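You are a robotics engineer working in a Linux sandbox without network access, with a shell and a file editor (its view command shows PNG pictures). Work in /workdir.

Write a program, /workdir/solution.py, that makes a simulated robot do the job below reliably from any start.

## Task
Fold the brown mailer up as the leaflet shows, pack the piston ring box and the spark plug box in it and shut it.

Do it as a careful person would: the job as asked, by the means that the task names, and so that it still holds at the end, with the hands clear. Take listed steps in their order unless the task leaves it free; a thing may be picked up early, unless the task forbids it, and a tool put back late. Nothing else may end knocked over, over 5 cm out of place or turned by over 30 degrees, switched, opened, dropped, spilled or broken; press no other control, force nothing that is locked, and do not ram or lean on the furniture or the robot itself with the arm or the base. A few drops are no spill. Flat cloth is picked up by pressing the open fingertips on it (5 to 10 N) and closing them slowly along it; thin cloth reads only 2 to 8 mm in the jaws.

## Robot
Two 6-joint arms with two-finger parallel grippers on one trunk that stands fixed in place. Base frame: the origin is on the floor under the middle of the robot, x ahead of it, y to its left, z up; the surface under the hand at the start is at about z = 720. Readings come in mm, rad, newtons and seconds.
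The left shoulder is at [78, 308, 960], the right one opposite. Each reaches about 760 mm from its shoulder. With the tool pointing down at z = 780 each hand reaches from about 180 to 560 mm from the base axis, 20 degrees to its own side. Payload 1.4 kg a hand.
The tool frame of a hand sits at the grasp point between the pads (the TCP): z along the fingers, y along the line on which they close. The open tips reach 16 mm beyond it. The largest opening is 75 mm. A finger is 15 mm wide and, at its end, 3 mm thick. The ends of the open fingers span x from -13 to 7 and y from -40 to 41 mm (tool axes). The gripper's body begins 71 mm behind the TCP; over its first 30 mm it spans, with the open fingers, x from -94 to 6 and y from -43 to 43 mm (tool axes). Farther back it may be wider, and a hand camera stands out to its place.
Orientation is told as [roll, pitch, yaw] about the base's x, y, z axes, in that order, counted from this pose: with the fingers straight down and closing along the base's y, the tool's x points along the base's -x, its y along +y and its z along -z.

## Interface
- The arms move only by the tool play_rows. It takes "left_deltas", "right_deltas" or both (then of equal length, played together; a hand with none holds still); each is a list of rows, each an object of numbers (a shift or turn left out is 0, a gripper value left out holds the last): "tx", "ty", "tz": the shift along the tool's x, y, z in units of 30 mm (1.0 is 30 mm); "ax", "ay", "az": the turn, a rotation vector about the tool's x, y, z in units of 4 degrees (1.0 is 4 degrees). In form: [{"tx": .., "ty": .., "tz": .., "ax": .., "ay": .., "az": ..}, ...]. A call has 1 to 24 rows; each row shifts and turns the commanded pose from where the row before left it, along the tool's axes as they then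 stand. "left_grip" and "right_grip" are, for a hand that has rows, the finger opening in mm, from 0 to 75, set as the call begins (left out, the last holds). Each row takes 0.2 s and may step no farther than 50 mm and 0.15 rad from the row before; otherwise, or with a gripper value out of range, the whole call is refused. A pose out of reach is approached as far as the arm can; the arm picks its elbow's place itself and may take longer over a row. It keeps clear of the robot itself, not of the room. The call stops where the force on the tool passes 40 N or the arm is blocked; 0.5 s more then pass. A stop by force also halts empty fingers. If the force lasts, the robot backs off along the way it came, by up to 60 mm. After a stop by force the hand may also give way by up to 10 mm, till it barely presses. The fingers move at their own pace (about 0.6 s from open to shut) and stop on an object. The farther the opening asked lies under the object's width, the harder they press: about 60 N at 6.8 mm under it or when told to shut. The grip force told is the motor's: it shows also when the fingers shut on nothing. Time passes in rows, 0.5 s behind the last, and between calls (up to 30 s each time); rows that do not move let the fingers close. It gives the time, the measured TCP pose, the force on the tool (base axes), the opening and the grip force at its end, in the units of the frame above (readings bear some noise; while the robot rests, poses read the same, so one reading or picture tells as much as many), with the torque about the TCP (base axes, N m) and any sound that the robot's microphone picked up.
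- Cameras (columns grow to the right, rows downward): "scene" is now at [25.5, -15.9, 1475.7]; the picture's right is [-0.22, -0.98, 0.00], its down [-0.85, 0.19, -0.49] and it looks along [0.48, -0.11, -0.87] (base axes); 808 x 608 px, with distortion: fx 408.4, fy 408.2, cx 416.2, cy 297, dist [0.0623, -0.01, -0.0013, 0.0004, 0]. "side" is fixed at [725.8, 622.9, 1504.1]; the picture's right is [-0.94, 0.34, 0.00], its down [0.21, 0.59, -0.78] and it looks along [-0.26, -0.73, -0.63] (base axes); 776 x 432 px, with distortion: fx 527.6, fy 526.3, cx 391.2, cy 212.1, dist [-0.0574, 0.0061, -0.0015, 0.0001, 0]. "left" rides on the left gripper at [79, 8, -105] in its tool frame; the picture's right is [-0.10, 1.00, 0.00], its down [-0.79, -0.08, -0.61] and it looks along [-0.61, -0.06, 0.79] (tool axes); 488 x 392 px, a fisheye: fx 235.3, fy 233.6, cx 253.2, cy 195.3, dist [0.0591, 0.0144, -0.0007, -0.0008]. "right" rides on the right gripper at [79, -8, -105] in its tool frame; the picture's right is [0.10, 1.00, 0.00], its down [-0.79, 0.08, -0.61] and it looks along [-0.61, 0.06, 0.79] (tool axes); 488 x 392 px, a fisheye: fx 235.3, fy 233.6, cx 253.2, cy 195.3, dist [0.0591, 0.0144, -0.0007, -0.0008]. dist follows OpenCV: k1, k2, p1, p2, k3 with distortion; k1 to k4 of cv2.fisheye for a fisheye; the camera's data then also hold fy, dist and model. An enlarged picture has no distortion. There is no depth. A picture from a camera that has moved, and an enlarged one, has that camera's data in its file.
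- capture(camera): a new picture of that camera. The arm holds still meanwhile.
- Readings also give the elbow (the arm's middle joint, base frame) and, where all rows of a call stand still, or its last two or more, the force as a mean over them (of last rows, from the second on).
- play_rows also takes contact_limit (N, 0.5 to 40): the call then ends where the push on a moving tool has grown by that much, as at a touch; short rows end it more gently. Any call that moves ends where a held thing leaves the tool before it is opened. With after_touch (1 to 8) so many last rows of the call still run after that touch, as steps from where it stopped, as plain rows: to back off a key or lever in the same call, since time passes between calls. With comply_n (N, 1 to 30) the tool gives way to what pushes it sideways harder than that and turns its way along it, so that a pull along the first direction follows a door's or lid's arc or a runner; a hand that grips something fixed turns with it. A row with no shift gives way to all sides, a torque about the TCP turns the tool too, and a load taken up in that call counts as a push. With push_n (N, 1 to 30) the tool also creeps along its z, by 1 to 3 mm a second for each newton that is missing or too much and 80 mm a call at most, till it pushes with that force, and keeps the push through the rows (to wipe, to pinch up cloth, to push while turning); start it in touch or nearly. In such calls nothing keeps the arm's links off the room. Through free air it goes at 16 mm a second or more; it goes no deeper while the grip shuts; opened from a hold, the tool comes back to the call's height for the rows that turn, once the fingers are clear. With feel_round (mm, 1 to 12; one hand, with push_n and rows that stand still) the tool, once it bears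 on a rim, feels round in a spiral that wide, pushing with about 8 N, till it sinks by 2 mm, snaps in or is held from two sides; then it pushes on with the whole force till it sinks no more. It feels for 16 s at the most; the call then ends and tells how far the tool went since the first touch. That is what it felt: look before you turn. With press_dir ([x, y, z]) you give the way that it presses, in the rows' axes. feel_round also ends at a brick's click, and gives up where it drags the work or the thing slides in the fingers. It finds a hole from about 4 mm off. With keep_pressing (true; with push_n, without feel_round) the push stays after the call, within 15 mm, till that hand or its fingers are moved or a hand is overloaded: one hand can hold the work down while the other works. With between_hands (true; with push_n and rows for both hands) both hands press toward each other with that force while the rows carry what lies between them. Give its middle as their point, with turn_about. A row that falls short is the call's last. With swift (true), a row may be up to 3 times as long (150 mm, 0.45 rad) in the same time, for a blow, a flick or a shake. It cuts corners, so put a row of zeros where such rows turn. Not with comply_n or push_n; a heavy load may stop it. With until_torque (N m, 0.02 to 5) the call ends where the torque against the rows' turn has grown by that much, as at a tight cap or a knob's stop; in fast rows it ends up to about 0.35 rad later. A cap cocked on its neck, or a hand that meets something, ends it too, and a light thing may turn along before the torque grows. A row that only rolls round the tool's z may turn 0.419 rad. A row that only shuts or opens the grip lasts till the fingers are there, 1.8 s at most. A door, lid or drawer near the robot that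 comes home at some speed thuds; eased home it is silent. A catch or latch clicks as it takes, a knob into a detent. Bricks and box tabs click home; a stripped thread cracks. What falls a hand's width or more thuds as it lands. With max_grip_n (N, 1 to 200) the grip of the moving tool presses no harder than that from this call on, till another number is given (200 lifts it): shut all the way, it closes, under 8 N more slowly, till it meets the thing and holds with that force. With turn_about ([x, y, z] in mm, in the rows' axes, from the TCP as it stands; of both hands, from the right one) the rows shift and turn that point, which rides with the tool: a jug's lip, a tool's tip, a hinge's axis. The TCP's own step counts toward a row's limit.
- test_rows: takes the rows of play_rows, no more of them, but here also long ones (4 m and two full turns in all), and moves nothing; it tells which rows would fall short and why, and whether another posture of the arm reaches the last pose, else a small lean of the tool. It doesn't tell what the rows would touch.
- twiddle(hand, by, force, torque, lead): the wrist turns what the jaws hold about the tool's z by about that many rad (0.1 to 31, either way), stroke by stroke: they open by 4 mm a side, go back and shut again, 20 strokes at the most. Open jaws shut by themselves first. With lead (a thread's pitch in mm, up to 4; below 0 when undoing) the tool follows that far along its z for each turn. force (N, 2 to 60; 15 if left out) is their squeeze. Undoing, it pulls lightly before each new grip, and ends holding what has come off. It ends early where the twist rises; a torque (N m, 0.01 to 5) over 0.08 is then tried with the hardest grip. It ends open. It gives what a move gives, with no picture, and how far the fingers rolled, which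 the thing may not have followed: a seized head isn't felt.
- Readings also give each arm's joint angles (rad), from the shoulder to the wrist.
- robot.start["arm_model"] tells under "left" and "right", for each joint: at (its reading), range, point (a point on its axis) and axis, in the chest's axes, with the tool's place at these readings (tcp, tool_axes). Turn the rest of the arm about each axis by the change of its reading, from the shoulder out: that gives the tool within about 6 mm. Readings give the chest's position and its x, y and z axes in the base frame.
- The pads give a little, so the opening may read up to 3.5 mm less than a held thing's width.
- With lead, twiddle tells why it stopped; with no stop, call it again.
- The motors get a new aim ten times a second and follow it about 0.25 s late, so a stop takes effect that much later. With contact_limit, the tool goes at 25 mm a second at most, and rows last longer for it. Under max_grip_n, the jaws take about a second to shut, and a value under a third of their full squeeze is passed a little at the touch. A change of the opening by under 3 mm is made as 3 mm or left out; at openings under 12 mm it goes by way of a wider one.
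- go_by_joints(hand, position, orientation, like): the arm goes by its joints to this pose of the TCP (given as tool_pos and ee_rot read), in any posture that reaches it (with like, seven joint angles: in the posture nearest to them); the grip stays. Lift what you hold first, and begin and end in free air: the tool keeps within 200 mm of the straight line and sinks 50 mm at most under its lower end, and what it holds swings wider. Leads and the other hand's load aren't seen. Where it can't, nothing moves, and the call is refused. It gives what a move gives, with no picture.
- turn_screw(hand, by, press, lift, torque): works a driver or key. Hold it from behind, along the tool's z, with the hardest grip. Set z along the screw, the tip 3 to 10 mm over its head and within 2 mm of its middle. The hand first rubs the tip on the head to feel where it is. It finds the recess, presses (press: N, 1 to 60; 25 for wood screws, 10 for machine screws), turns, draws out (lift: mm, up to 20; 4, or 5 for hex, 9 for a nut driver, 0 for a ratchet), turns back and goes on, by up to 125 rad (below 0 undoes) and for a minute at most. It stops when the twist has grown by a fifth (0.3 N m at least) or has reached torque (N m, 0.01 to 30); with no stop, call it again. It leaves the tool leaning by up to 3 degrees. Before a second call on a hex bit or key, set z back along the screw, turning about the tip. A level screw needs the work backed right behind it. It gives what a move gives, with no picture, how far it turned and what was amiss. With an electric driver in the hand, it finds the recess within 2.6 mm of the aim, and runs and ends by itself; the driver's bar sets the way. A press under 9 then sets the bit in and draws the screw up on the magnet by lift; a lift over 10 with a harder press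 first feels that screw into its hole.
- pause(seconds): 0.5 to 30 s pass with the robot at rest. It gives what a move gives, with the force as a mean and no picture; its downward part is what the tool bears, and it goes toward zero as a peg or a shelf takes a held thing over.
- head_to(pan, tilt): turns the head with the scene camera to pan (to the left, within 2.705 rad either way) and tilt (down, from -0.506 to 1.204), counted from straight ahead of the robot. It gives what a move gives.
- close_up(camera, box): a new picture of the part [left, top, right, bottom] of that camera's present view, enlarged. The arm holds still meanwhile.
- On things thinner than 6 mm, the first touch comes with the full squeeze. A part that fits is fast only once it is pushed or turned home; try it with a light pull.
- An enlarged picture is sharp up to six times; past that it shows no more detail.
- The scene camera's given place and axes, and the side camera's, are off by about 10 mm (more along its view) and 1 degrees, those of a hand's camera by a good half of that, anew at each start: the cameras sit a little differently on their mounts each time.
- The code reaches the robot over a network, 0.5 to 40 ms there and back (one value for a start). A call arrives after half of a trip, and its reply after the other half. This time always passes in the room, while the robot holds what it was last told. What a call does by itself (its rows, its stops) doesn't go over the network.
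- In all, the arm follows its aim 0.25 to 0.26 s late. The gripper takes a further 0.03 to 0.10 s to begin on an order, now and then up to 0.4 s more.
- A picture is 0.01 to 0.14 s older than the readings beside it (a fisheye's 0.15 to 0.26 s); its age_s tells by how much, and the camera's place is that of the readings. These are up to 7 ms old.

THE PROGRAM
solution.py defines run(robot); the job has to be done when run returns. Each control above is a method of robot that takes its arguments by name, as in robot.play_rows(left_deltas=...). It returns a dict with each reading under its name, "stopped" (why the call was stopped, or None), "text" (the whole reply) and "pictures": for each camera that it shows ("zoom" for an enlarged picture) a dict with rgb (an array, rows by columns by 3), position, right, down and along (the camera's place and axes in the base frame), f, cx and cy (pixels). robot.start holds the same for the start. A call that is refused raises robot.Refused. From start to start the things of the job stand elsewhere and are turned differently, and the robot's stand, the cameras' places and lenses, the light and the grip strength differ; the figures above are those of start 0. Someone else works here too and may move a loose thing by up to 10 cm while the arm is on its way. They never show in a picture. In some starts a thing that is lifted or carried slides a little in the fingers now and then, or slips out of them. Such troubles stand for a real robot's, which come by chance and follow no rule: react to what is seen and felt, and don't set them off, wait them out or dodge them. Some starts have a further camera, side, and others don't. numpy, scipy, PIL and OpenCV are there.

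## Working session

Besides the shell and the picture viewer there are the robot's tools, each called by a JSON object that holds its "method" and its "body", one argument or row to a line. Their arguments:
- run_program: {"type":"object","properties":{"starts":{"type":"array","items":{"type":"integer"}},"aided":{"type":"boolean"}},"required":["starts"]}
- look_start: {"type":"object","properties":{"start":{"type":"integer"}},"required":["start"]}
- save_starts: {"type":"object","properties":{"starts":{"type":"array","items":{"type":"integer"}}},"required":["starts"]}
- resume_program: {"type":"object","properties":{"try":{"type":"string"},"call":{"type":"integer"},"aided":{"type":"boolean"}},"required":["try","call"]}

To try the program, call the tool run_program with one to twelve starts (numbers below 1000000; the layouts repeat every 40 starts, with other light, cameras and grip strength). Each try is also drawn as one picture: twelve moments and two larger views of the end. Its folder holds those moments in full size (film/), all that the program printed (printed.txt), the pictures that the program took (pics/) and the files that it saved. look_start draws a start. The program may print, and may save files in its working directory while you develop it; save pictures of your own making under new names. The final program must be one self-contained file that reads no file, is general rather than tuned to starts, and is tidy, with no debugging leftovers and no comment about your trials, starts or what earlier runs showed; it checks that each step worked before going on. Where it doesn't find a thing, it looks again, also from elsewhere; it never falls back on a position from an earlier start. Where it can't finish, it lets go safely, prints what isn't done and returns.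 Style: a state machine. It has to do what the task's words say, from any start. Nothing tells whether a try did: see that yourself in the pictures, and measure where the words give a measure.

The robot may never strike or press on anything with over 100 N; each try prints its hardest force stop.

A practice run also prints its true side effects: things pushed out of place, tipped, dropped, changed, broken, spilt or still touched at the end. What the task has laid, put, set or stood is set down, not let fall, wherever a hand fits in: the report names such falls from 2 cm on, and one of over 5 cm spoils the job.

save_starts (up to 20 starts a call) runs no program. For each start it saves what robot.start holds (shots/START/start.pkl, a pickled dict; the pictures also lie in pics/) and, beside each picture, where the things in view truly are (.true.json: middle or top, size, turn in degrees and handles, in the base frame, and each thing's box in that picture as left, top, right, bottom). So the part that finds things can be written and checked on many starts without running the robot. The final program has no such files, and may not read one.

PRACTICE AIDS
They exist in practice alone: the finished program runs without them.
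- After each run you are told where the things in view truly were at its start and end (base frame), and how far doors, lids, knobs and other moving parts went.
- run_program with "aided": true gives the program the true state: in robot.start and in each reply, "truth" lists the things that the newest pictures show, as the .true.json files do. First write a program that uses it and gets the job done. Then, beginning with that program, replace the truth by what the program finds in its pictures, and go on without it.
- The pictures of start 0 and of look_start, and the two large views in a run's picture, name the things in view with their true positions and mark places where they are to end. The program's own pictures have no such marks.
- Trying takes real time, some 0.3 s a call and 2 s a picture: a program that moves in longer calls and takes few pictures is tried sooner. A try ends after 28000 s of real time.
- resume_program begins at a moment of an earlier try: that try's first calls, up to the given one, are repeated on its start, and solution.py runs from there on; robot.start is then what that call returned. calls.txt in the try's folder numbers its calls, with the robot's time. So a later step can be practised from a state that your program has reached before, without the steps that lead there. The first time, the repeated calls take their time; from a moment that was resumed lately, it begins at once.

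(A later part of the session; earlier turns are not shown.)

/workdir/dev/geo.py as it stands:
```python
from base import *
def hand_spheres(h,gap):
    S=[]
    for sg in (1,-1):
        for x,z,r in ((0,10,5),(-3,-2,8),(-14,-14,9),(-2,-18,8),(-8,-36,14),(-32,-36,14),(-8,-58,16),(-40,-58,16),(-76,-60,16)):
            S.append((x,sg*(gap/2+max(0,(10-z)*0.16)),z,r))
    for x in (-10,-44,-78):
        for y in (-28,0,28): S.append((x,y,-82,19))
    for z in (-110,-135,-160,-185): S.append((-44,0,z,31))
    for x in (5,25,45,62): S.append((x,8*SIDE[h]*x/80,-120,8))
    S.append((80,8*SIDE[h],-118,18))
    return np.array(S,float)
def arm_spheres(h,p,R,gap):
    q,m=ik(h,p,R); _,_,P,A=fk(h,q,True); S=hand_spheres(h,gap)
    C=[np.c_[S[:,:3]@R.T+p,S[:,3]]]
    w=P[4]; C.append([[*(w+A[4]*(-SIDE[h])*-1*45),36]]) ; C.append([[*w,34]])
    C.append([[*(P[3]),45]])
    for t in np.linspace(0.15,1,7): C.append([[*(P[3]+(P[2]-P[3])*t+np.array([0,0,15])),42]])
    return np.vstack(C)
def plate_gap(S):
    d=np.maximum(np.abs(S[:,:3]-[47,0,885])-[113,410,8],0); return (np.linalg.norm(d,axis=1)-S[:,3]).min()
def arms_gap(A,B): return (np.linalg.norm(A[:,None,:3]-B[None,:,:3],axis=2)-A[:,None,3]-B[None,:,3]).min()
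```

```bash
cd /workdir; ls; ls dev; wc -l dev/*.py
```

```text
dev
pics
runs
shots
solution.py
start0
view
__pycache__
base.py
cal.py
cal2.py
cal3.py
dry.py
fing.py
geo.py
kin.py
lab.py
model.py
mont.py
mount.py
rect.py
see.py
stiff.py
   53 dev/base.py
   39 dev/cal.py
   19 dev/cal2.py
   31 dev/cal3.py
   39 dev/dry.py
   17 dev/fing.py
   22 dev/geo.py
   16 dev/kin.py
  122 dev/lab.py
  105 dev/model.py
   11 dev/mont.py
   55 dev/mount.py
   13 dev/rect.py
   13 dev/see.py
   18 dev/stiff.py
  573 total
```

```bash
cd /workdir; cat dev/base.py dev/model.py dev/lab.py
```

```text
import numpy as np, cv2, json, time, pickle, os
from scipy.spatial.transform import Rotation as Rot
R0=np.diag([-1.,1,-1])
def rpy2R(r): return Rot.from_euler('xyz',r).as_matrix()@R0
def R2rpy(R): return Rot.from_matrix(R@R0).as_euler('xyz')
def rv(v): return Rot.from_rotvec(v).as_matrix()
def logR(R): return Rot.from_matrix(R).as_rotvec()
def pose(r,h): return np.array(r[h+'_tool_pos'],float), rpy2R(r[h+'_ee_rot'])
def row(p0,Ra,p1,Rb):
    t=Ra.T@(p1-p0)/30; a=np.degrees(logR(Ra.T@Rb))/4
    return dict(tx=float(t[0]),ty=float(t[1]),tz=float(t[2]),ax=float(a[0]),ay=float(a[1]),az=float(a[2]))
def line(p0,Ra,p1,Rb,step=30,astep=0.12,n=None):
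    w=logR(Ra.T@Rb)
    if n is None: n=max(1,int(np.ceil(max(np.linalg.norm(p1-p0)/step,np.linalg.norm(w)/astep))))
    return [(p0+(p1-p0)*k/n,Ra@rv(w*k/n)) for k in range(1,n+1)]
np.set_printoptions(precision=1,suppress=True,linewidth=200)
SIDE={'left':1,'right':-1}
LO=np.array([-2.583,-1.536,0.26,-1.536,0.035,-2.059]); HI=np.array([3.019,2.059,3.054,1.536,3.107,2.059])
UPPER,FORE,FORE_A=264.,np.hypot(245,60),np.arctan2(60,245)
def Rz(a): c,s=np.cos(a),np.sin(a); return np.array([[c,-s,0],[s,c,0],[0,0,1.]])
def Ry(a): c,s=np.cos(a),np.sin(a); return np.array([[c,0,s],[0,1.,0],[-s,0,c]])
def Rx(a): c,s=np.cos(a),np.sin(a); return np.array([[1.,0,0],[0,c,-s],[0,s,c]])
RT=np.array([[0,0,1.],[0,1,0],[-1,0,0]])
def fk(h,q,full=False):
    g=-SIDE[h]; A=Rz(g*q[0]); b=np.array([60,300.*SIDE[h],960])
    sh=b+A@[20,0,0]; B=A@Ry(q[1]); el=sh+B@[0,0,264]; C=B@Ry(q[2]-np.pi/2); j4=el+C@[245,0,60]
    D=C@Ry(q[3]); w=j4+D@[74,0,0]; E=D@Rz(-g*(q[4]-np.pi/2)); F=E@Rx(g*q[5]); p=w+F@[166.3,0,-44]
    if full: return p,F@RT,np.array([b,sh,el,j4,w,w]),np.array([[0,0,g],A[:,1],A[:,1],A[:,1],-g*D[:,2],g*E[:,0]])
    return p,F@RT
def ik(h,p,R):
    g=-SIDE[h]; F=R@RT.T; w=p-F@[166.3,0,-44]-np.array([60,300.*SIDE[h],960])
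    a=np.arctan2(w[1],w[0]); A=Rz(a); x=A.T@F[:,0]
    lat=np.arcsin(np.clip(x[1],-1,1)); pitch=np.arctan2(-x[2],x[0])
    D=A@Ry(pitch); j=A.T@(w-D@[74,0,0])-[20,0,0]; d=np.hypot(j[0],j[2])
    c=(d*d-UPPER**2-FORE**2)/(2*UPPER*FORE); bend=np.arccos(np.clip(c,-1,1))
    q2=np.arctan2(j[0],j[2])-np.arctan2(FORE*np.sin(bend),UPPER+FORE*np.cos(bend)); q3=bend+FORE_A
    M=(D@Rz(lat)).T@F
    q=np.array([g*a,q2,q3,pitch-(q2+q3-np.pi/2),np.pi/2-g*lat,g*np.arctan2(M[2,1],M[1,1])])
    return q, min((q-LO).min(),(HI-q).min(),(UPPER+FORE-6-d)/100)
def joints(r,h): return np.array(r[h+'_joint angles'])[[0,1,3,4,5,6]]
def project(cam,P):
    X=(np.atleast_2d(P)-cam['position'])@np.array([cam['right'],cam['down'],cam['along']]).T
    x=X[:,:2]/X[:,2:]; f=np.array([cam['f'],cam.get('fy',cam['f'])]); k=cam.get('dist')
    if k is not None:
        if cam['model']=='fisheye':
            r=np.hypot(X[:,0],X[:,1])+1e-9; t=np.arctan2(r,X[:,2]); x=X[:,:2]*(t*(1+k[0]*t**2+k[1]*t**4+k[2]*t**6+k[3]*t**8)/r)[:,None]
        else:
            r2=(x**2).sum(1); a,b=x[:,0],x[:,1]; m=1+k[0]*r2+k[1]*r2**2+k[4]*r2**3
            x=np.c_[a*m+2*k[2]*a*b+k[3]*(r2+2*a*a),b*m+k[2]*(r2+2*b*b)+2*k[3]*a*b]
    return x*f+[cam['cx'],cam['cy']]
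def loadpic(path):
    c=json.load(open(path+'.json')); c={k:(np.array(v) if isinstance(v,list) else v) for k,v in c.items()}
    c['rgb']=cv2.imread(path+'.png')[...,::-1].copy(); return c
from base import *
CARD=2.8
def both_sides(half): return half+[(-x,y) for x,y in half[::-1]]
def flipped(P,sx,sy): return [(sx*x,sy*y) for x,y in P]
def _panels():
    ear=[(82.4,53.8),(124.5,53.8),(128.4,57.7),(128.4,91.3),(104,106.2),(82.4,107.4)]
    wing=[(74.4,112.1),(85,114.2),(95,119.3),(105,128),(115,140),(124.2,153.8),(124.2,183.6),(74.4,201)]
    P={'floor':(None,(0,0),(1,0),both_sides([(85.7,-50.5),(85.7,50.5)])),
       'F':('floor',(0,-50.5),(-1,0),both_sides([(3.3,-99),(8.5,-102.8),(11,-109.4),(82.4,-109.4),(82.4,-50.5)])),
       'B':('floor',(0,50.5),(1,0),both_sides([(82.4,50.5),(82.4,109.3)])),
       'lid':('B',(0,109.3),(1,0),both_sides([(74.4,109.3),(74.4,207)])),
       'tf':('lid',(0,207),(1,0),both_sides([(69.9,207),(69.9,238.6),(68.1,247.1),(63.4,254.1),(56.3,258.9),(48,260.6)]))}
    for n,s in (('l',-1),('r',1)):
        ax=(0,-s)
        P[n+'fe']=('F',(82.4*s,-80),ax,flipped(ear,s,-1)); P[n+'be']=('B',(82.4*s,80),ax,flipped(ear,s,1))
        P[n+'o']=('floor',(85.7*s,0),ax,flipped([(85.7,-50.5),(90,-52),(144.7,-52),(144.7,52),(90,52),(85.7,50.5)],s,1))
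        P[n+'t']=(n+'o',(144.7*s,0),ax,flipped([(144.7,-47.8),(151.6,-47.8),(151.6,47.8),(144.7,47.8)],s,1))
        P[n+'i']=(n+'t',(151.6*s,0),ax,flipped([(151.6,-47.8),(207.8,-44.8),(207.8,44.8),(151.6,47.8)],s,1))
        P[n+'w']=('lid',(74.4*s,156),ax,flipped(wing,s,1))
    return P
PANELS=_panels(); NAMES=list(PANELS)
def inside(poly,Q):
    a=poly; b=np.roll(poly,-1,0); x,y=Q[:,:1],Q[:,1:2]
    with np.errstate(divide='ignore',invalid='ignore'):
        return (((a[:,1]>y)!=(b[:,1]>y))&(x<a[:,0]+(y-a[:,1])*(b[:,0]-a[:,0])/(b[:,1]-a[:,1]))).sum(1)%2==1
POLY={n:np.array(p[3],float) for n,p in PANELS.items()}
def frames(ang):
    "panel -> (R,t): flat coordinates (mid plane z=0) to box frame (z=0 on the bench)"
    T={}
    for n,(par,pt,ax,_) in PANELS.items():
        if par is None: T[n]=(np.eye(3),np.array([0,0,CARD/2])); continue
        R=rv(np.radians(ang.get(n,0))*np.array([*ax,0.])); c=np.array([*pt,0.]); Rp,tp=T[par]
        T[n]=(Rp@R,Rp@(c-R@c)+tp)
    return T
def _rim(step=4):
    out=[]
    loops=[(n,P,1) for n,P in POLY.items()]+[('floor',np.array([(76.3*s,-11),(80.7*s,-11),(80.7*s,11),(76.3*s,11)]),-1) for s in (-1,1)]
    for li,(n,P,sg) in enumerate(loops):
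        area=np.sign(np.sum(P[:,0]*np.roll(P[:,1],-1)-P[:,1]*np.roll(P[:,0],-1)))*sg
        for e,(a,b) in enumerate(zip(P,np.roll(P,-1,0))):
            L=np.linalg.norm(b-a); d=(b-a)/L; nrm=area*np.array([d[1],-d[0]]); k=max(1,int(L/step))
            for t in (np.arange(k)+.5)/k:
                p=a+(b-a)*t
                if sg>0 and any(inside(Q,(p+nrm*.3)[None])[0] for m,Q in POLY.items() if m!=n): continue
                if n[-1]=='i' and abs(p[1])<12: continue
                out.append((NAMES.index(n),*p,*nrm,li*100+e))
    return np.array(out)
RIM=_rim()
def rim_points(ang,eye):
    T=frames(ang); P=np.zeros((len(RIM),3)); N=P.copy(); U=P.copy()
    for i,n in enumerate(NAMES):
        m=RIM[:,0]==i; R,t=T[n]; p=RIM[m,1:3]@R[:,:2].T+t
        up=R[:,2]*np.sign((eye-t)@R[:,2])
        P[m]=p+up*CARD/2; N[m]=RIM[m,3:5]@R[:,:2].T; U[m]=up
    return P,N,U,T
def hidden(P,own,eye,T):
    hid=np.zeros(len(P),bool)
    for i,n in enumerate(NAMES):
        R,t=T[n]; a=(P-t)@R; e=(eye-t)@R
        m=(a[:,2]*e[2]<0)&(own!=i)
        if m.any():
            k=a[m,2:]/(a[m,2:]-e[2]); hid[m]|=inside(POLY[n],a[m,:2]+k*(e[:2]-a[m,:2]))
    return hid
def moved(cam,d,about):
    "camera turned by d[3:] about a point and shifted by d[:3]"
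    R=rv(d[3:]); c=dict(cam); c['position']=R@(cam['position']-about)+about+d[:3]
    for k in ('right','down','along'): c[k]=R@cam[k]
    return c
def into(cam,o,B):
    c=dict(cam); c['position']=B.T@(cam['position']-o)
    for k in ('right','down','along'): c[k]=B.T@cam[k]
    return c
def brown(rgb,blur=0.8):
    f=cv2.GaussianBlur(rgb.astype(np.float32),(0,0),blur); return f[...,0]-f[...,2]
def sample(img,u):
    return cv2.remap(img,u[...,0].astype(np.float32),u[...,1].astype(np.float32),cv2.INTER_LINEAR,borderMode=cv2.BORDER_CONSTANT,borderValue=0)
def fit_camera(cam,ang={},reach=(30,20,12,8,5,3,3),sig=(10,0.05),occ=None):
    "cam is given in the box frame; returns it corrected so that the mailer's rim lies on the picture's edges"
    img=brown(cam['rgb']); grey=cam['rgb'].astype(np.float32).max(2); H,Wd=img.shape; d=np.zeros(6); c0=cam; about=cam['position']+cam['along']*150
    prior=np.diag([1/sig[0]]*3+[1/sig[1]]*3)
    for rr in reach:
        cam=moved(c0,d,about); eye=cam['position']; P,N,U,T=rim_points(ang,eye)
        u=project(cam,P); tg=project(cam,P+np.cross(N,U)*.1)-u; n=np.c_[tg[:,1],-tg[:,0]]; n/=np.linalg.norm(n,axis=1)[:,None]+1e-12
        n*=np.sign(((project(cam,P+N*.1)-u)*n).sum(1))[:,None]
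        v=eye-P; v/=np.linalg.norm(v,axis=1)[:,None]
        ok=(u[:,0]>3)&(u[:,0]<Wd-3)&(u[:,1]>3)&(u[:,1]<H-3)&(v@cam['along']<-0.3)&((v*U).sum(1)>0.2)&~hidden(P,RIM[:,0],eye,T)
        if occ is not None: ok&=sample(occ.astype(np.float32),u[None])[0]<0.5
        s=np.arange(-rr-2,rr+2.1,.5); pr=sample(img,u[ok,None]+n[ok,None]*s[None,:,None])
        g=pr[:,:-4]-pr[:,4:]; s=s[2:-2]; level=np.percentile(pr,80)
        sc=g*np.exp(-.5*(s/rr)**2*.7); k=np.clip(sc.argmax(1),1,len(s)-2); i=np.arange(len(k))
        a,b,c=g[i,k-1],g[i,k],g[i,k+1]; off=s[k]+.25*np.clip((a-c)/np.minimum(a-2*b+c,-1e-6),-2,2)
        good=b>0.15*level; idx=np.where(ok)[0][good]; tgt=(u[idx]*n[idx]).sum(1)+off[good]
        for it in range(4):
            f=lambda dd:(project(moved(c0,dd,about),P[idx])*n[idx]).sum(1)-tgt
            r=f(d); J=np.array([(f(d+e*h)-r)/h for e,h in zip(np.eye(6),[.1]*3+[1e-3]*3)]).T
            sg=max(0.5,rr/5); w=1/(1+(r/sg)**2)/sg**2/6
            d=d-np.linalg.solve(J.T@(J*w[:,None])+prior**2,J.T@(w*r)+prior**2@d)
    cam=moved(c0,d,about); r=f(d)
    return cam,dict(idx=idx,r=r,n=int(ok.sum()),inl=int((abs(r)<1.2).sum()),u=project(cam,P[idx]),nrm=n[idx],d=d,scale=np.linalg.norm(project(cam,P[idx]+N[idx])-project(cam,P[idx]),axis=1))
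def overlay(cam,ang={},k=1.5):
    im=cv2.resize((255*(cam['rgb'][...,::-1]/255.)**.7).astype(np.uint8),None,fx=k,fy=k,interpolation=cv2.INTER_CUBIC)
    P,N,U,T=rim_points(ang,cam['position']); h=hidden(P,RIM[:,0],cam['position'],T)
    for u in project(cam,P[~h]):
        if np.abs(u).max()<3000: cv2.circle(im,tuple(((u+.5)*k*8-4).astype(int)),10,(0,255,0),-1,cv2.LINE_AA,3)
    return im
from mount import *
from geo import arm_spheres
from cal import boxpose
import atexit
SHORT={'front wall':'F','back wall':'B','left front ear':'lfe','right front ear':'rfe','left back ear':'lbe','right back ear':'rbe','left outer wall':'lo','right outer wall':'ro','left wall top':'lt','right wall top':'rt','left inner wall':'li','right inner wall':'ri','lid':'lid','tuck flap':'tf','left lid wing':'lw','right lid wing':'rw'}
def unit(v): v=np.array(v,float); return v/np.linalg.norm(v)
def orient(z,x):
    z=unit(z); x=np.array(x,float); x=unit(x-z*(x@z)); return np.c_[x,np.cross(z,x),z]
def lean(az,tilt,cam):
    "tool pointing down, tipped by tilt toward azimuth az; camera side toward azimuth cam (deg)"
    a=np.radians(az); return rv(np.radians(tilt)*np.array([np.sin(a),-np.cos(a),0]))@Rz(np.radians(cam)+np.pi)@R0
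KP=np.array([80,80,80,10,10,10.])
TIP=np.array([0,0,15.5])
class Lab:
    def __init__(s,robot,src=None,call=None):
        s.robot=robot; s.r=robot.start; s.n=0; s.hist={}; s.want={}
        if src is None:
            s.cmd={h:pose(s.r,h) for h in SIDE}; s.T={}; s.dq={h:np.zeros(6) for h in SIDE}; s.mount={h:fit_mount(into(s.r['pictures'][h],*pose(s.r,h)))[0] for h in SIDE}; s.take(s.r); s.cams=dict(s.r['pictures']); s.frame()
            for c in s.cams: s.cams[c]={k:v for k,v in s.cams[c].items() if k!='rgb'}
        else:
            H=pickle.load(open(f'/workdir/runs/{src}/state.pkl','rb')); s.__dict__.update(pickle.loads(H[call])); s.n=call
    def save(s):
        s.hist[s.n]=pickle.dumps(dict(want=s.want,dq=s.dq,mount=s.mount,cmd=s.cmd,T=s.T,cams=s.cams,o=s.o,B=s.B)); pickle.dump(s.hist,open('state.pkl','wb'))
    def call(s,name,**kw):
        r=getattr(s.robot,name)(**kw); s.n+=1
        if 'clock' in r and 'left_tool_pos' in r: s.r=r
        if 'sound' in r['text'] or 'heard' in r['text']: print('   SOUND',[l for l in r['text'].split('\n') if 'sound' in l or 'heard' in l])
        for l in r['text'].split('\n'):
            if 'out of reach' in l: print('   SHORT',l); raise SystemExit
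        if name in('play_rows','pause'):
            with open('log.pkl','ab') as f: pickle.dump((s.n,dict(s.cmd),{k:v for k,v in r.items() if k not in('pictures','truth','text')}),f)
        s.save(); return r
    def take(s,r):
        s.fresh=getattr(s,'fresh',{})
        for t in r.get('truth',[]): s.T[t['name']]=t; s.fresh[t['name']]=t
    def frame(s):
        m=s.T['brown mailer']; s.o=np.array([m['centre'][0],m['centre'][1],720.]); s.B=Rz(np.radians(m['yaw']))
    def true(s,h,P): return fk(h,ik(h,*P)[0]+s.dq[h])
    def motor(s,h,P): return fk(h,ik(h,*P)[0]-s.dq[h])
    def ang(s): return {v:s.T['brown mailer '+k]['now'] for k,v in SHORT.items() if 'brown mailer '+k in s.T}
    def occ(s,cam,h=None):
        m=np.zeros(cam['rgb'].shape[:2],np.uint8)
        for g in SIDE:
            gap=s.r[g+'_finger_gap']; p,R=s.true(g,pose(s.r,g))
            if g==h:
                c=into(s.raw,*pose(s.r,h)); c=moved(c,s.mount[h],c['position'])
                for sg in (1,-1):
                    Q=np.array([(6,0,16),(-6,0,16),(6,3,16),(6,24,-48),(6,0,-68),(-75,0,-60),(6,24,-68)])+[0,gap/2,0]
                    cv2.fillConvexPoly(m,cv2.convexHull(project(c,Q*[1,sg,1]).astype(np.int32)),1)
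                m[315:]=1; m=cv2.dilate(m,np.ones((7,7),np.uint8))
            else:
                S=arm_spheres(g,p,R,gap); C=(S[:,:3]-s.o)@s.B; v=C-cam['position']; D=np.linalg.norm(v,axis=1)
                for u,r,ok in zip(project(cam,C),(S[:,3]+5)/D*cam['f'],v@cam['along']>0.2*D):
                    if ok: cv2.circle(m,tuple(u.astype(int)),int(r),1,-1)
        return m
    def sight(s,h,tag='',tip=TIP,reach=(30,20,12,8,5,3,3)):
        s.fresh={}; r=s.call('capture',camera=h); s.take(r); s.raw=cam=r['pictures'][h]; p,R=pose(s.r,h)
        if 'brown mailer' in s.fresh: s.frame()
        c=into(cam,p,R); c=moved(c,s.mount[h],c['position']); pt,Rt=s.true(h,(p,R))
        w=into(into(c,-Rt.T@pt,Rt.T),s.o,s.B); w1,info=fit_camera(w,s.ang(),reach=reach,sig=(8,.06),occ=s.occ(w,h))
        Rb=np.c_[w1['right'],w1['down'],w1['along']]@np.c_[c['right'],c['down'],c['along']].T; pb=w1['position']-Rb@c['position']
        if info['inl']>40: s.dq[h]=ik(h,s.o+s.B@pb,s.B@Rb)[0]-ik(h,p,R)[0]
        cv2.imwrite(f'v{s.n:03d}_{tag}_{h}.jpg',overlay(w1,s.ang())); s.save()
        print(f'[{s.n}] SIGHT',tag,h[0],'tip',pb+Rb@tip,'inl',info['inl'],'/',info['n'],s.state())
        return pb+Rb@tip
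    def state(s):
        m=s.fresh.get('brown mailer')
        return ' '.join(f"{v}={s.fresh['brown mailer '+k]['now']:.0f}" for k,v in SHORT.items() if 'brown mailer '+k in s.fresh and abs(s.fresh['brown mailer '+k]['now'])>0.5)+(f" box {s.B.T@(m['centre']-s.o)} {m['yaw']} {m['tilt']}" if m else '')
    def W(s,p,R,tip=TIP): 
        R=s.B@R; return s.o+s.B@np.array(p,float)-R@tip,R
    def at(s,h,tip=TIP):
        p,R=s.true(h,pose(s.r,h)); return s.B.T@(p+R@tip-s.o)
    def cmdat(s,h,tip=TIP):
        p,R=s.want[h][0] if h in s.want else s.true(h,s.cmd[h]); return s.B.T@(p+R@tip-s.o)
    def play(s,paths,tag='',tip=TIP,**kw):
        n=max(len(P) for P in paths.values())
        for h,P in paths.items():
            for q in P:
                j,m=ik(h,*q)
                if m<0: print('UNREACH',h,tag,m,np.round(j,2).tolist()); raise SystemExit
        for i in range(0,n,24):
            a={}
            for h,P in paths.items():
                P=list(P)+[P[-1]]*(n-len(P)); rows=[]
                for q in P[i:i+24]: rows.append(row(*s.cmd[h],*q)); s.cmd[h]=q
                a[h+'_deltas']=rows
            r=s.call('play_rows',**a,**kw)
            if r['stopped']: print('STOPPED',r['stopped']); break
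        if tag is not None:
            print(f'[{s.n}]',tag,*[f"{h[0]}: cmd{s.cmdat(h,tip)} at{s.at(h,tip)} F{s.B.T@r[h+'_ft_force']} g{r[h+'_finger_gap']}" for h in paths])
        return r
    def aim(s,h,P,F,tip):
        q=ik(h,*P)[0]-s.dq[h]; p,R,O,A=fk(h,q,True)
        return fk(h,q+np.cross(A,(p+R@tip-O)/1000)@F/KP)
    def path(s,h,pts,step=30,tip=TIP,astep=0.12):
        P=[]; cur,F0=s.want.get(h) or (s.true(h,s.cmd[h]),np.zeros(3))
        for p,R,*F in pts:
            F1=s.B@np.array(F[0],float) if F else np.zeros(3)
            nxt=s.W(p,R,tip); a=cur[0]+cur[1]@tip; b=nxt[0]+nxt[1]@tip
            n=int(max(1,np.ceil(np.linalg.norm(b-a)/step),np.ceil(np.linalg.norm(logR(cur[1].T@nxt[1]))/astep),np.ceil(np.linalg.norm(F1-F0)/(step*.25))))
            P+=[s.aim(h,(x-Q@tip,Q),F0+(F1-F0)*(k+1)/n,tip) for k,(x,Q) in enumerate(line(a,cur[1],b,nxt[1],n=n))]; cur=nxt; F0=F1
        s.want[h]=(cur,F0)
        return P
    def go(s,h,pts,tag='',step=30,tip=TIP,grip=None,**kw):
        if grip is not None: kw[h+'_grip']=grip
        return s.play({h:s.path(h,pts,step,tip)},tag,tip,**kw)
    def zoom(s,name,P,half):
        u=project(s.cams[name],s.o+s.B@np.array(P,float))[0]
        r=s.call('close_up',camera=name,box=[int(u[0]-half*1.33),int(u[1]-half),int(u[0]+half*1.33),int(u[1]+half)]); s.take(r); return r
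    def look(s,tag='',P=(0,20,30),half=(95,75),cams=('scene','side')):
        s.fresh={}
        for c in cams:
            if c in ('left','right'): r=s.call('capture',camera=c); s.take(r); im=r['pictures'][c]['rgb']
            else: im=s.zoom(c,P,half[0] if c=='scene' else half[1])['pictures']['zoom']['rgb']
            cv2.imwrite(f'v{s.n:03d}_{tag}_{c}.jpg',im[...,::-1])
        m=s.fresh.get('brown mailer')
        print(f'[{s.n}] LOOK',tag,s.state())
    def head(s):
        v=s.o+s.B@[0,30,0]-[0,0,1476]
        s.call('head_to',pan=float(np.arctan2(v[1],v[0])),tilt=float(min(1.2,np.arctan2(-v[2],np.hypot(v[0],v[1])))))
        r=s.call('capture',camera='scene'); s.cams['scene']={k:v for k,v in r['pictures']['scene'].items() if k!='rgb'}; s.take(r)
np.set_printoptions(precision=1,suppress=True)
```

```bash
cd /workdir; cat dev/mount.py dev/geo.py dev/cal.py dev/cal3.py dev/dry.py dev/see.py; cat solution.py; ls runs
```

```text
from model import *
SHAPE=np.array([2.57,4.66,7.55,15.1,22.6,-5.5,-19.0,-28.8,-38.8,-45.8])
ZO=np.array([15.5,4,-12,-30,-48.]); ZI=np.array([15.5,0,-15,-30,-40.])
def finger_edges(shape,half=38.2):
    P=[];Tn=[];W=[]
    for sg in (1,-1):
        outer=np.c_[np.full(5,6.),half+shape[:5],ZO][::-1]; inner=np.c_[shape[5:],np.full(5,half),ZI]
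        L=np.vstack([outer,[[6,half,15.5]],inner])*[1,sg,1]
        for k,(a,b) in enumerate(zip(L,L[1:])):
            n=(6,6,6,5,2,3,6,6,6,3)[k]; t=(np.arange(n)+.5)/n if k!=4 else np.array([.4,.6])
            P.append(a+(b-a)*t[:,None]); Tn.append(np.tile((b-a)/np.linalg.norm(b-a)*sg,(n,1)))
    return np.vstack(P),np.vstack(Tn)
ABOUT=None
def find(cam,img,shape,rr):
    P,Tn=finger_edges(shape); u=project(cam,P); tg=project(cam,P+Tn*.1)-u; n=np.c_[-tg[:,1],tg[:,0]]; n/=np.linalg.norm(n,axis=1)[:,None]
    s=np.arange(-rr-2,rr+2.1,.5); pr=sample(img,u[:,None]+n[:,None]*s[None,:,None]); g=(pr[:,4:]-pr[:,:-4]); s=s[2:-2]
    k=np.clip((g*np.exp(-.35*(s/rr)**2)).argmax(1),1,len(s)-2); i=np.arange(len(k)); a,b,c=g[i,k-1],g[i,k],g[i,k+1]
    off=s[k]+.25*np.clip((a-c)/np.minimum(a-2*b+c,-1e-6),-2,2)
    return n,(u*n).sum(1)+off,b>12
def fit_mount(c0,shape=SHAPE,reach=(14,10,6,4,2.5,2.5)):
    "c0 in tool frame"
    img=cv2.GaussianBlur(c0['rgb'].astype(np.float32).mean(2),(0,0),.7); d=np.zeros(6); about=c0['position']; prior=np.diag([1/4.]*3+[1/.008]*3); P,_=finger_edges(shape)
    for rr in reach:
        n,tgt,good=find(moved(c0,d,about),img,shape,rr)
        f=lambda dd:((project(moved(c0,dd,about),P)*n).sum(1)-tgt)[good]
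        for it in range(4):
            r=f(d); J=np.array([(f(d+e*h)-r)/h for e,h in zip(np.eye(6),[.1]*3+[1e-3]*3)]).T
            sg=max(0.4,rr/5); w=1/(1+(r/sg)**2)/sg**2/3
            d=d-np.linalg.solve(J.T@(J*w[:,None])+prior**2,J.T@(w*r)+prior**2@d)
    r=f(d); return d,dict(n=n,tgt=tgt,good=good,inl=int((abs(r)<.7).sum()),r=r)
def draw(c,shape,k=2.2):
    im=cv2.resize((255*(c['rgb'][...,::-1]/255.)**.5).astype(np.uint8),None,fx=k,fy=k,interpolation=cv2.INTER_CUBIC)
    for u in project(c,finger_edges(shape)[0]): cv2.circle(im,tuple(((u+.5)*k*8-4).astype(int)),9,(0,255,0),-1,cv2.LINE_AA,3)
    return im[int(150*k):int(330*k),int(70*k):int(430*k)]
if __name__=='__main__':
    from mont import montage
    from scipy.optimize import least_squares
    np.set_printoptions(precision=2)
    C=[]
    for s in range(30):
        r=pickle.load(open(f'/workdir/shots/{s}/start.pkl','rb'))
        for h in SIDE: C.append(into(r['pictures'][h],*pose(r,h)))
    shape=SHAPE.copy()
    for it in range(4):
        F=[fit_mount(c,shape) for c in C]; use=[i for i,(d,f) in enumerate(F) if f['inl']>45]
        # joint step, mounts eliminated
        A=np.eye(10)*1e-2; b=np.zeros(10); prior=np.diag([1/4.]*3+[1/.008]*3)
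        for i in use:
            d,f=F[i]; c=C[i]; g=lambda x:((project(moved(c,x[:6],c['position']),finger_edges(x[6:])[0])*f['n']).sum(1)-f['tgt'])[f['good']]
            x=np.r_[d,shape]; r=g(x); J=np.array([(g(x+e*h)-r)/h for e,h in zip(np.eye(16),[.1]*3+[1e-3]*3+[.1]*10)]).T
            w=1/(1+(r/.5)**2)/.25/3; H=J.T@(J*w[:,None]); gr=J.T@(w*r); H[:6,:6]+=prior**2; gr[:6]+=prior**2@d
            K=np.linalg.solve(H[:6,:6],np.c_[H[:6,6:],gr[:6]]); A+=H[6:,6:]-H[6:,:6]@K[:,:-1]; b+=gr[6:]-H[6:,:6]@K[:,-1]
        shape-=np.linalg.solve(A,b); D=np.array([F[i][0] for i in use])*[1,1,1,57.3,57.3,57.3]
        print(len(use),np.mean([F[i][1]['inl'] for i in use]),shape,D.mean(0),D.std(0))
    cv2.imwrite('/workdir/view/a.png',montage([draw(moved(C[i],F[i][0],C[i]['position']),shape) for i in use[:6]],2))
from base import *
def hand_spheres(h,gap):
    S=[]
    for sg in (1,-1):
        for x,z,r in ((0,10,5),(-3,-2,8),(-14,-14,9),(-2,-18,8),(-8,-36,14),(-32,-36,14),(-8,-58,16),(-40,-58,16),(-76,-60,16)):
            S.append((x,sg*(gap/2+max(0,(10-z)*0.16)),z,r))
    for x in (-10,-44,-78):
        for y in (-28,0,28): S.append((x,y,-82,19))
    for z in (-110,-135,-160,-185): S.append((-44,0,z,31))
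    for x in (5,25,45,62): S.append((x,8*SIDE[h]*x/80,-120,8))
    S.append((80,8*SIDE[h],-118,18))
    return np.array(S,float)
def arm_spheres(h,p,R,gap):
    q,m=ik(h,p,R); _,_,P,A=fk(h,q,True); S=hand_spheres(h,gap)
    C=[np.c_[S[:,:3]@R.T+p,S[:,3]]]
    w=P[4]; C.append([[*(w+A[4]*(-SIDE[h])*-1*45),36]]) ; C.append([[*w,34]])
    C.append([[*(P[3]),45]])
    for t in np.linspace(0.15,1,7): C.append([[*(P[3]+(P[2]-P[3])*t+np.array([0,0,15])),42]])
    return np.vstack(C)
def plate_gap(S):
    d=np.maximum(np.abs(S[:,:3]-[47,0,885])-[113,410,8],0); return (np.linalg.norm(d,axis=1)-S[:,3]).min()
def arms_gap(A,B): return (np.linalg.norm(A[:,None,:3]-B[None,:,:3],axis=2)-A[:,None,3]-B[None,:,3]).min()
import sys; sys.path.insert(0,'/workdir/dev')
from model import *
from mont import montage
from scipy.optimize import least_squares
np.set_printoptions(precision=2)
def boxpose(T):
    src=[];dst=[]
    for n,loc in (('',(0,0)),(' back wall',(0,50.5)),(' front wall',(0,-50.5)),(' lid',(0,109.3)),(' tuck flap',(0,207)),(' right inner wall',(151.6,0)),(' left inner wall',(-151.6,0)),(' right wall top',(144.7,0)),(' left wall top',(-144.7,0)),(' right outer wall',(85.7,0)),(' left outer wall',(-85.7,0))):
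        t=T.get('brown mailer'+n)
        if t: src.append(loc); dst.append(t.get('pivot',t['centre'])[:2])
    src=np.array(src);dst=np.array(dst); a=src-src.mean(0); b=dst-dst.mean(0)
    th=np.arctan2((a[:,0]*b[:,1]-a[:,1]*b[:,0]).sum(),(a*b).sum()); B=Rz(th)
    return np.r_[dst.mean(0)-B[:2,:2]@src.mean(0),720],B
if __name__=='__main__':
  for run in sys.argv[1:]:
    data,T=pickle.load(open(f'runs/{run}/cal.pkl','rb')); o,B=boxpose(T); ims=[]; obs={h:[] for h in SIDE}
    for h,cmd,r,cam in data:
        c=into(cam,o,B); c1,info=fit_camera(c,reach=(40,30,20,12,8,5,3,3),sig=(8,0.06))
        ims.append(overlay(c1,k=0.8))
        Rc=B@np.c_[c1['right'],c1['down'],c1['along']]; pc=o+B@c1['position']
        if info['inl']>60 and info['inl']>0.5*info['n']: obs[h].append((joints(r,h),pose(r,h),cam,pc,Rc,info['inl'],cmd))
    cv2.imwrite('view/a.png',montage(ims[:12],4))
    pickle.dump(obs,open(f'runs/{run}/obs.pkl','wb'))
    for h in SIDE:
        print(run,h,len(obs[h]))
        O=obs[h]
        def res(x,mount=True):
            out=[]
            for q,(p,R),cam,pc,Rc,n,cmd in O:
                Rn=np.c_[cam['right'],cam['down'],cam['along']]
                tc=R.T@(cam['position']-p)+x[6:9]; Rm=rv(x[9:12]/57.3)@R.T@Rn
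                p1,R1=fk(h,q+x[:6]/57.3)
                Rt=Rc@Rm.T; pt=pc-Rt@tc
                out.append(np.r_[pt-p1,logR(Rt@R1.T)*57.3*3])
            return np.r_[np.ravel(out),x[6:9]/5,x[9:]/.6,x[:6]/5]
        print(' raw rms',np.sqrt((res(np.zeros(12))[:-12].reshape(-1,6)**2).mean(0))/[1,1,1,3,3,3])
        s=least_squares(res,np.zeros(12),loss='soft_l1'); E=s.fun[:-12].reshape(-1,6)/[1,1,1,3,3,3]
        print(' joint off',s.x[:6],'mount',s.x[6:],'rms',np.sqrt((E**2).mean(0)))
        if h=='right': print(np.c_[E,[x[5] for x in O]].round(1))
from mount import *
from scipy.optimize import least_squares
np.set_printoptions(precision=2)
BAND=np.radians([.2,.75,.6,.5,.4,.45])
def grav(h,q):
    p,R,O,A=fk(h,q,True); M=[(1,(O[1]+O[2])/2,1.3),(2,(O[2]+O[3])/2,1.0),(3,(O[3]+O[4])/2,.45),(4,O[4],.4),(5,p+R@[-38,0,-110],.75)]
    return np.array([sum(np.cross(A[j],(c-O[j])/1000)[2]*-9.81*m for k,c,m in M if k>=j) for j in range(6)])
G=[]
for run in ('012_start23','012_start10'):
    obs=pickle.load(open(f'/workdir/runs/{run}/obs.pkl','rb'))
    for h in SIDE:
        O=obs[h]; D=[fit_mount(into(cam,p,R)) for q,(p,R),cam,pc,Rc,n,cmd in O]; d=np.median([x for x,f in D if f['inl']>60],0); rows=[]
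        for q,(p,R),cam,pc,Rc,n,cmd in O:
            c=into(cam,p,R); c=moved(c,d,c['position']); Rt=Rc@np.c_[c['right'],c['down'],c['along']].T; pt=pc-Rt@c['position']; q=ik(h,p,R)[0]
            rows.append((q,np.clip((ik(h,*cmd)[0]-q)/BAND*2,-1,1),grav(h,q),pt,Rt))
        G.append((h,rows))
print(np.array([r[2] for r in G[0][1]])[:6])
def res(x,mode):
    out=[]
    for g,(h,rows) in enumerate(G):
        for q,s,t,pt,Rt in rows:
            dq=x[g*6:g*6+6].copy(); y=x[24:]
            if mode>0: dq+=y[:6]*t
            if mode>1: dq-=y[6:12]*s
            if mode>2: dq+=y[12:18]*np.tanh(t/.1)
            p,R=fk(h,q+np.radians(dq)); out.append(np.r_[pt+Rt@[0,0,15]-p-R@[0,0,15],logR(Rt@R.T)*57.3*3])
    return np.r_[np.ravel(out),x[24:]*.1]
for mode in range(4):
    s=least_squares(res,np.zeros(42),args=(mode,)); E=s.fun[:-18].reshape(-1,6)/[1,1,1,3,3,3]
    print(mode,np.sqrt((E**2).mean(0)),'\n',s.x[24:].reshape(3,6)[:mode])
print(s.x[:24].reshape(4,6))
import sys,os,importlib.util; sys.path.insert(0,'/workdir/dev')
from geo import *
import lab
class Fake:
    def __init__(s,start):
        s.start=pickle.load(open(f'/workdir/shots/{start}/start.pkl','rb')); T={}
        for c in ['scene','left','right','side']:
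            for t in json.load(open(f'/workdir/shots/{start}/pics/000_{c}.true.json'))['things']: T[t['name']]=t
        s.start['truth']=list(T.values()); s.gap={h:75 for h in SIDE}; s.L=None
    def rep(s):
        r=dict(s.start); r['text']=''; r['truth']=[]; r['pictures']=dict(r['pictures'],zoom=r['pictures']['scene'])
        for h in SIDE:
            r[h+'_tool_pos']=s.L.cmd[h][0]; r[h+'_ee_rot']=R2rpy(s.L.cmd[h][1]); r[h+'_finger_gap']=s.gap[h]
        return r
    def __getattr__(s,n): return lambda **kw: s.rep()
start=int(sys.argv[1]); F=Fake(start)
_init=lab.Lab.__init__
def init(s,*a,**k): F.L=s; _init(s,*a,**k)
lab.Lab.__init__=init
_play=lab.Lab.play
def play(s,paths,tag='',tip=lab.TIP,**kw):
    for h in SIDE: F.gap[h]=kw.get(h+'_grip',F.gap[h])
    n=max(len(P) for P in paths.values()); worst=[9,999,999,999]
    for i in range(n):
        cur={h:(paths[h][min(i,len(paths[h])-1)] if h in paths else s.cmd[h]) for h in SIDE}
        S={h:arm_spheres(h,*cur[h],F.gap[h]) for h in SIDE}
        for h in paths:
            worst[0]=min(worst[0],ik(h,*cur[h])[1]); worst[1]=min(worst[1],plate_gap(S[h])); worst[3]=min(worst[3],(S[h][18:,2]-S[h][18:,3]).min()-720)
        worst[2]=min(worst[2],arms_gap(S['left'],S['right']))
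    flag='  <<<<' if worst[0]<0.05 or worst[1]<12 or worst[2]<10 or worst[3]<0 else ''
    if flag or '-v' in sys.argv: print(f'{tag}: ik {worst[0]:.2f} plate {worst[1]:.0f} arms {worst[2]:.0f} table {worst[3]:.0f}',[np.round(ik(h,*P[-1])[0],2).tolist() for h,P in paths.items()],flag)
    for h,P in paths.items(): s.cmd[h]=P[-1]
    s.r=F.rep(); return s.r
lab.Lab.play=play
lab.Lab.look=lambda *a,**k: None
lab.Lab.sight=lambda s,h,tag='',tip=lab.TIP,**k: s.at(h,tip)
lab.Lab.save=lambda s: None
sp=importlib.util.spec_from_file_location('sol','/workdir/solution.py'); m=importlib.util.module_from_spec(sp); sp.loader.exec_module(m)
os.makedirs('/tmp/dry',exist_ok=True); os.chdir('/tmp/dry'); m.run(F); print('dry done')
import sys,glob,os; sys.path.insert(0,'/workdir/dev')
from mont import *
run=sorted(glob.glob('/workdir/runs/*'))[-1] if sys.argv[1]=='last' else glob.glob(f'/workdir/runs/{sys.argv[1]}*')[0]
pat=sys.argv[2] if len(sys.argv)>2 else ''
F=[f for f in sorted(glob.glob(run+'/v*.jpg')) if any(p in os.path.basename(f) for p in pat.split(','))]
if len(sys.argv)>4: F=eval('F['+sys.argv[4]+']')
cols=int(sys.argv[3]) if len(sys.argv)>3 else 3
imgs=[cv2.imread(f) for f in F]
imgs=[cv2.resize(i,(640,int(640*i.shape[0]/i.shape[1])),interpolation=cv2.INTER_AREA) for i in imgs]
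imgs=[(255*(i/255.)**0.7).astype(np.uint8) for i in imgs]
M=montage(imgs,cols,1,[os.path.basename(f)[1:-4] for f in F])
k=min(1,1600/M.shape[1],1300/M.shape[0])
cv2.imwrite('/workdir/view/a.png',cv2.resize(M,None,fx=k,fy=k,interpolation=cv2.INTER_AREA)); print(run,len(F))
import sys,os
sys.path.insert(0,'/workdir/dev')
from lab import *
def run(robot):
    L=Lab(robot,'021_start23',30); y=27
    R=lean(180,30,270)
    def to(pts,tag,**k):
        L.go('right',[((x,y,z),R,(-f,0,0)) for x,z,f in pts],None,step=12,**k); L.look(tag,cams=('scene',),P=(100,0,40),half=(60,60)); print('    at',L.at('right'),L.B.T@L.r['right_ft_force'])
    L.go('right',[((225,y,50),R),((220,y,12),R)],'out',grip=0); L.sight('right')
    to([(214,2,0),(207,3,2)],'under')
    to([(203,22,3),(190,45,2),(172,60,1)],'up')
    to([(150,58,1)],'in')
    to([(125,42,1)],'in')
    for x in (105,86,70,55):
        to([(x,45,2)],f'push{x}')
        to([(x+30,45,0)],f'rel{x}')
    L.call('pause',seconds=10); L.look('wait',cams=('scene',))
    to([(55,45,2)],f'push'); L.call('pause',seconds=10); to([(100,45,0)],'rel')
003_start0
004_start0
005_start2
006_start2
007_start6
008_start6
009_start23
010_start23
011_start23
012_start10
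012_start23
013_start23
014_start23
015_start23
016_start23
017_start23
018_start23
019_start23
020_start23
021_start23
022_start23
023_start23
```

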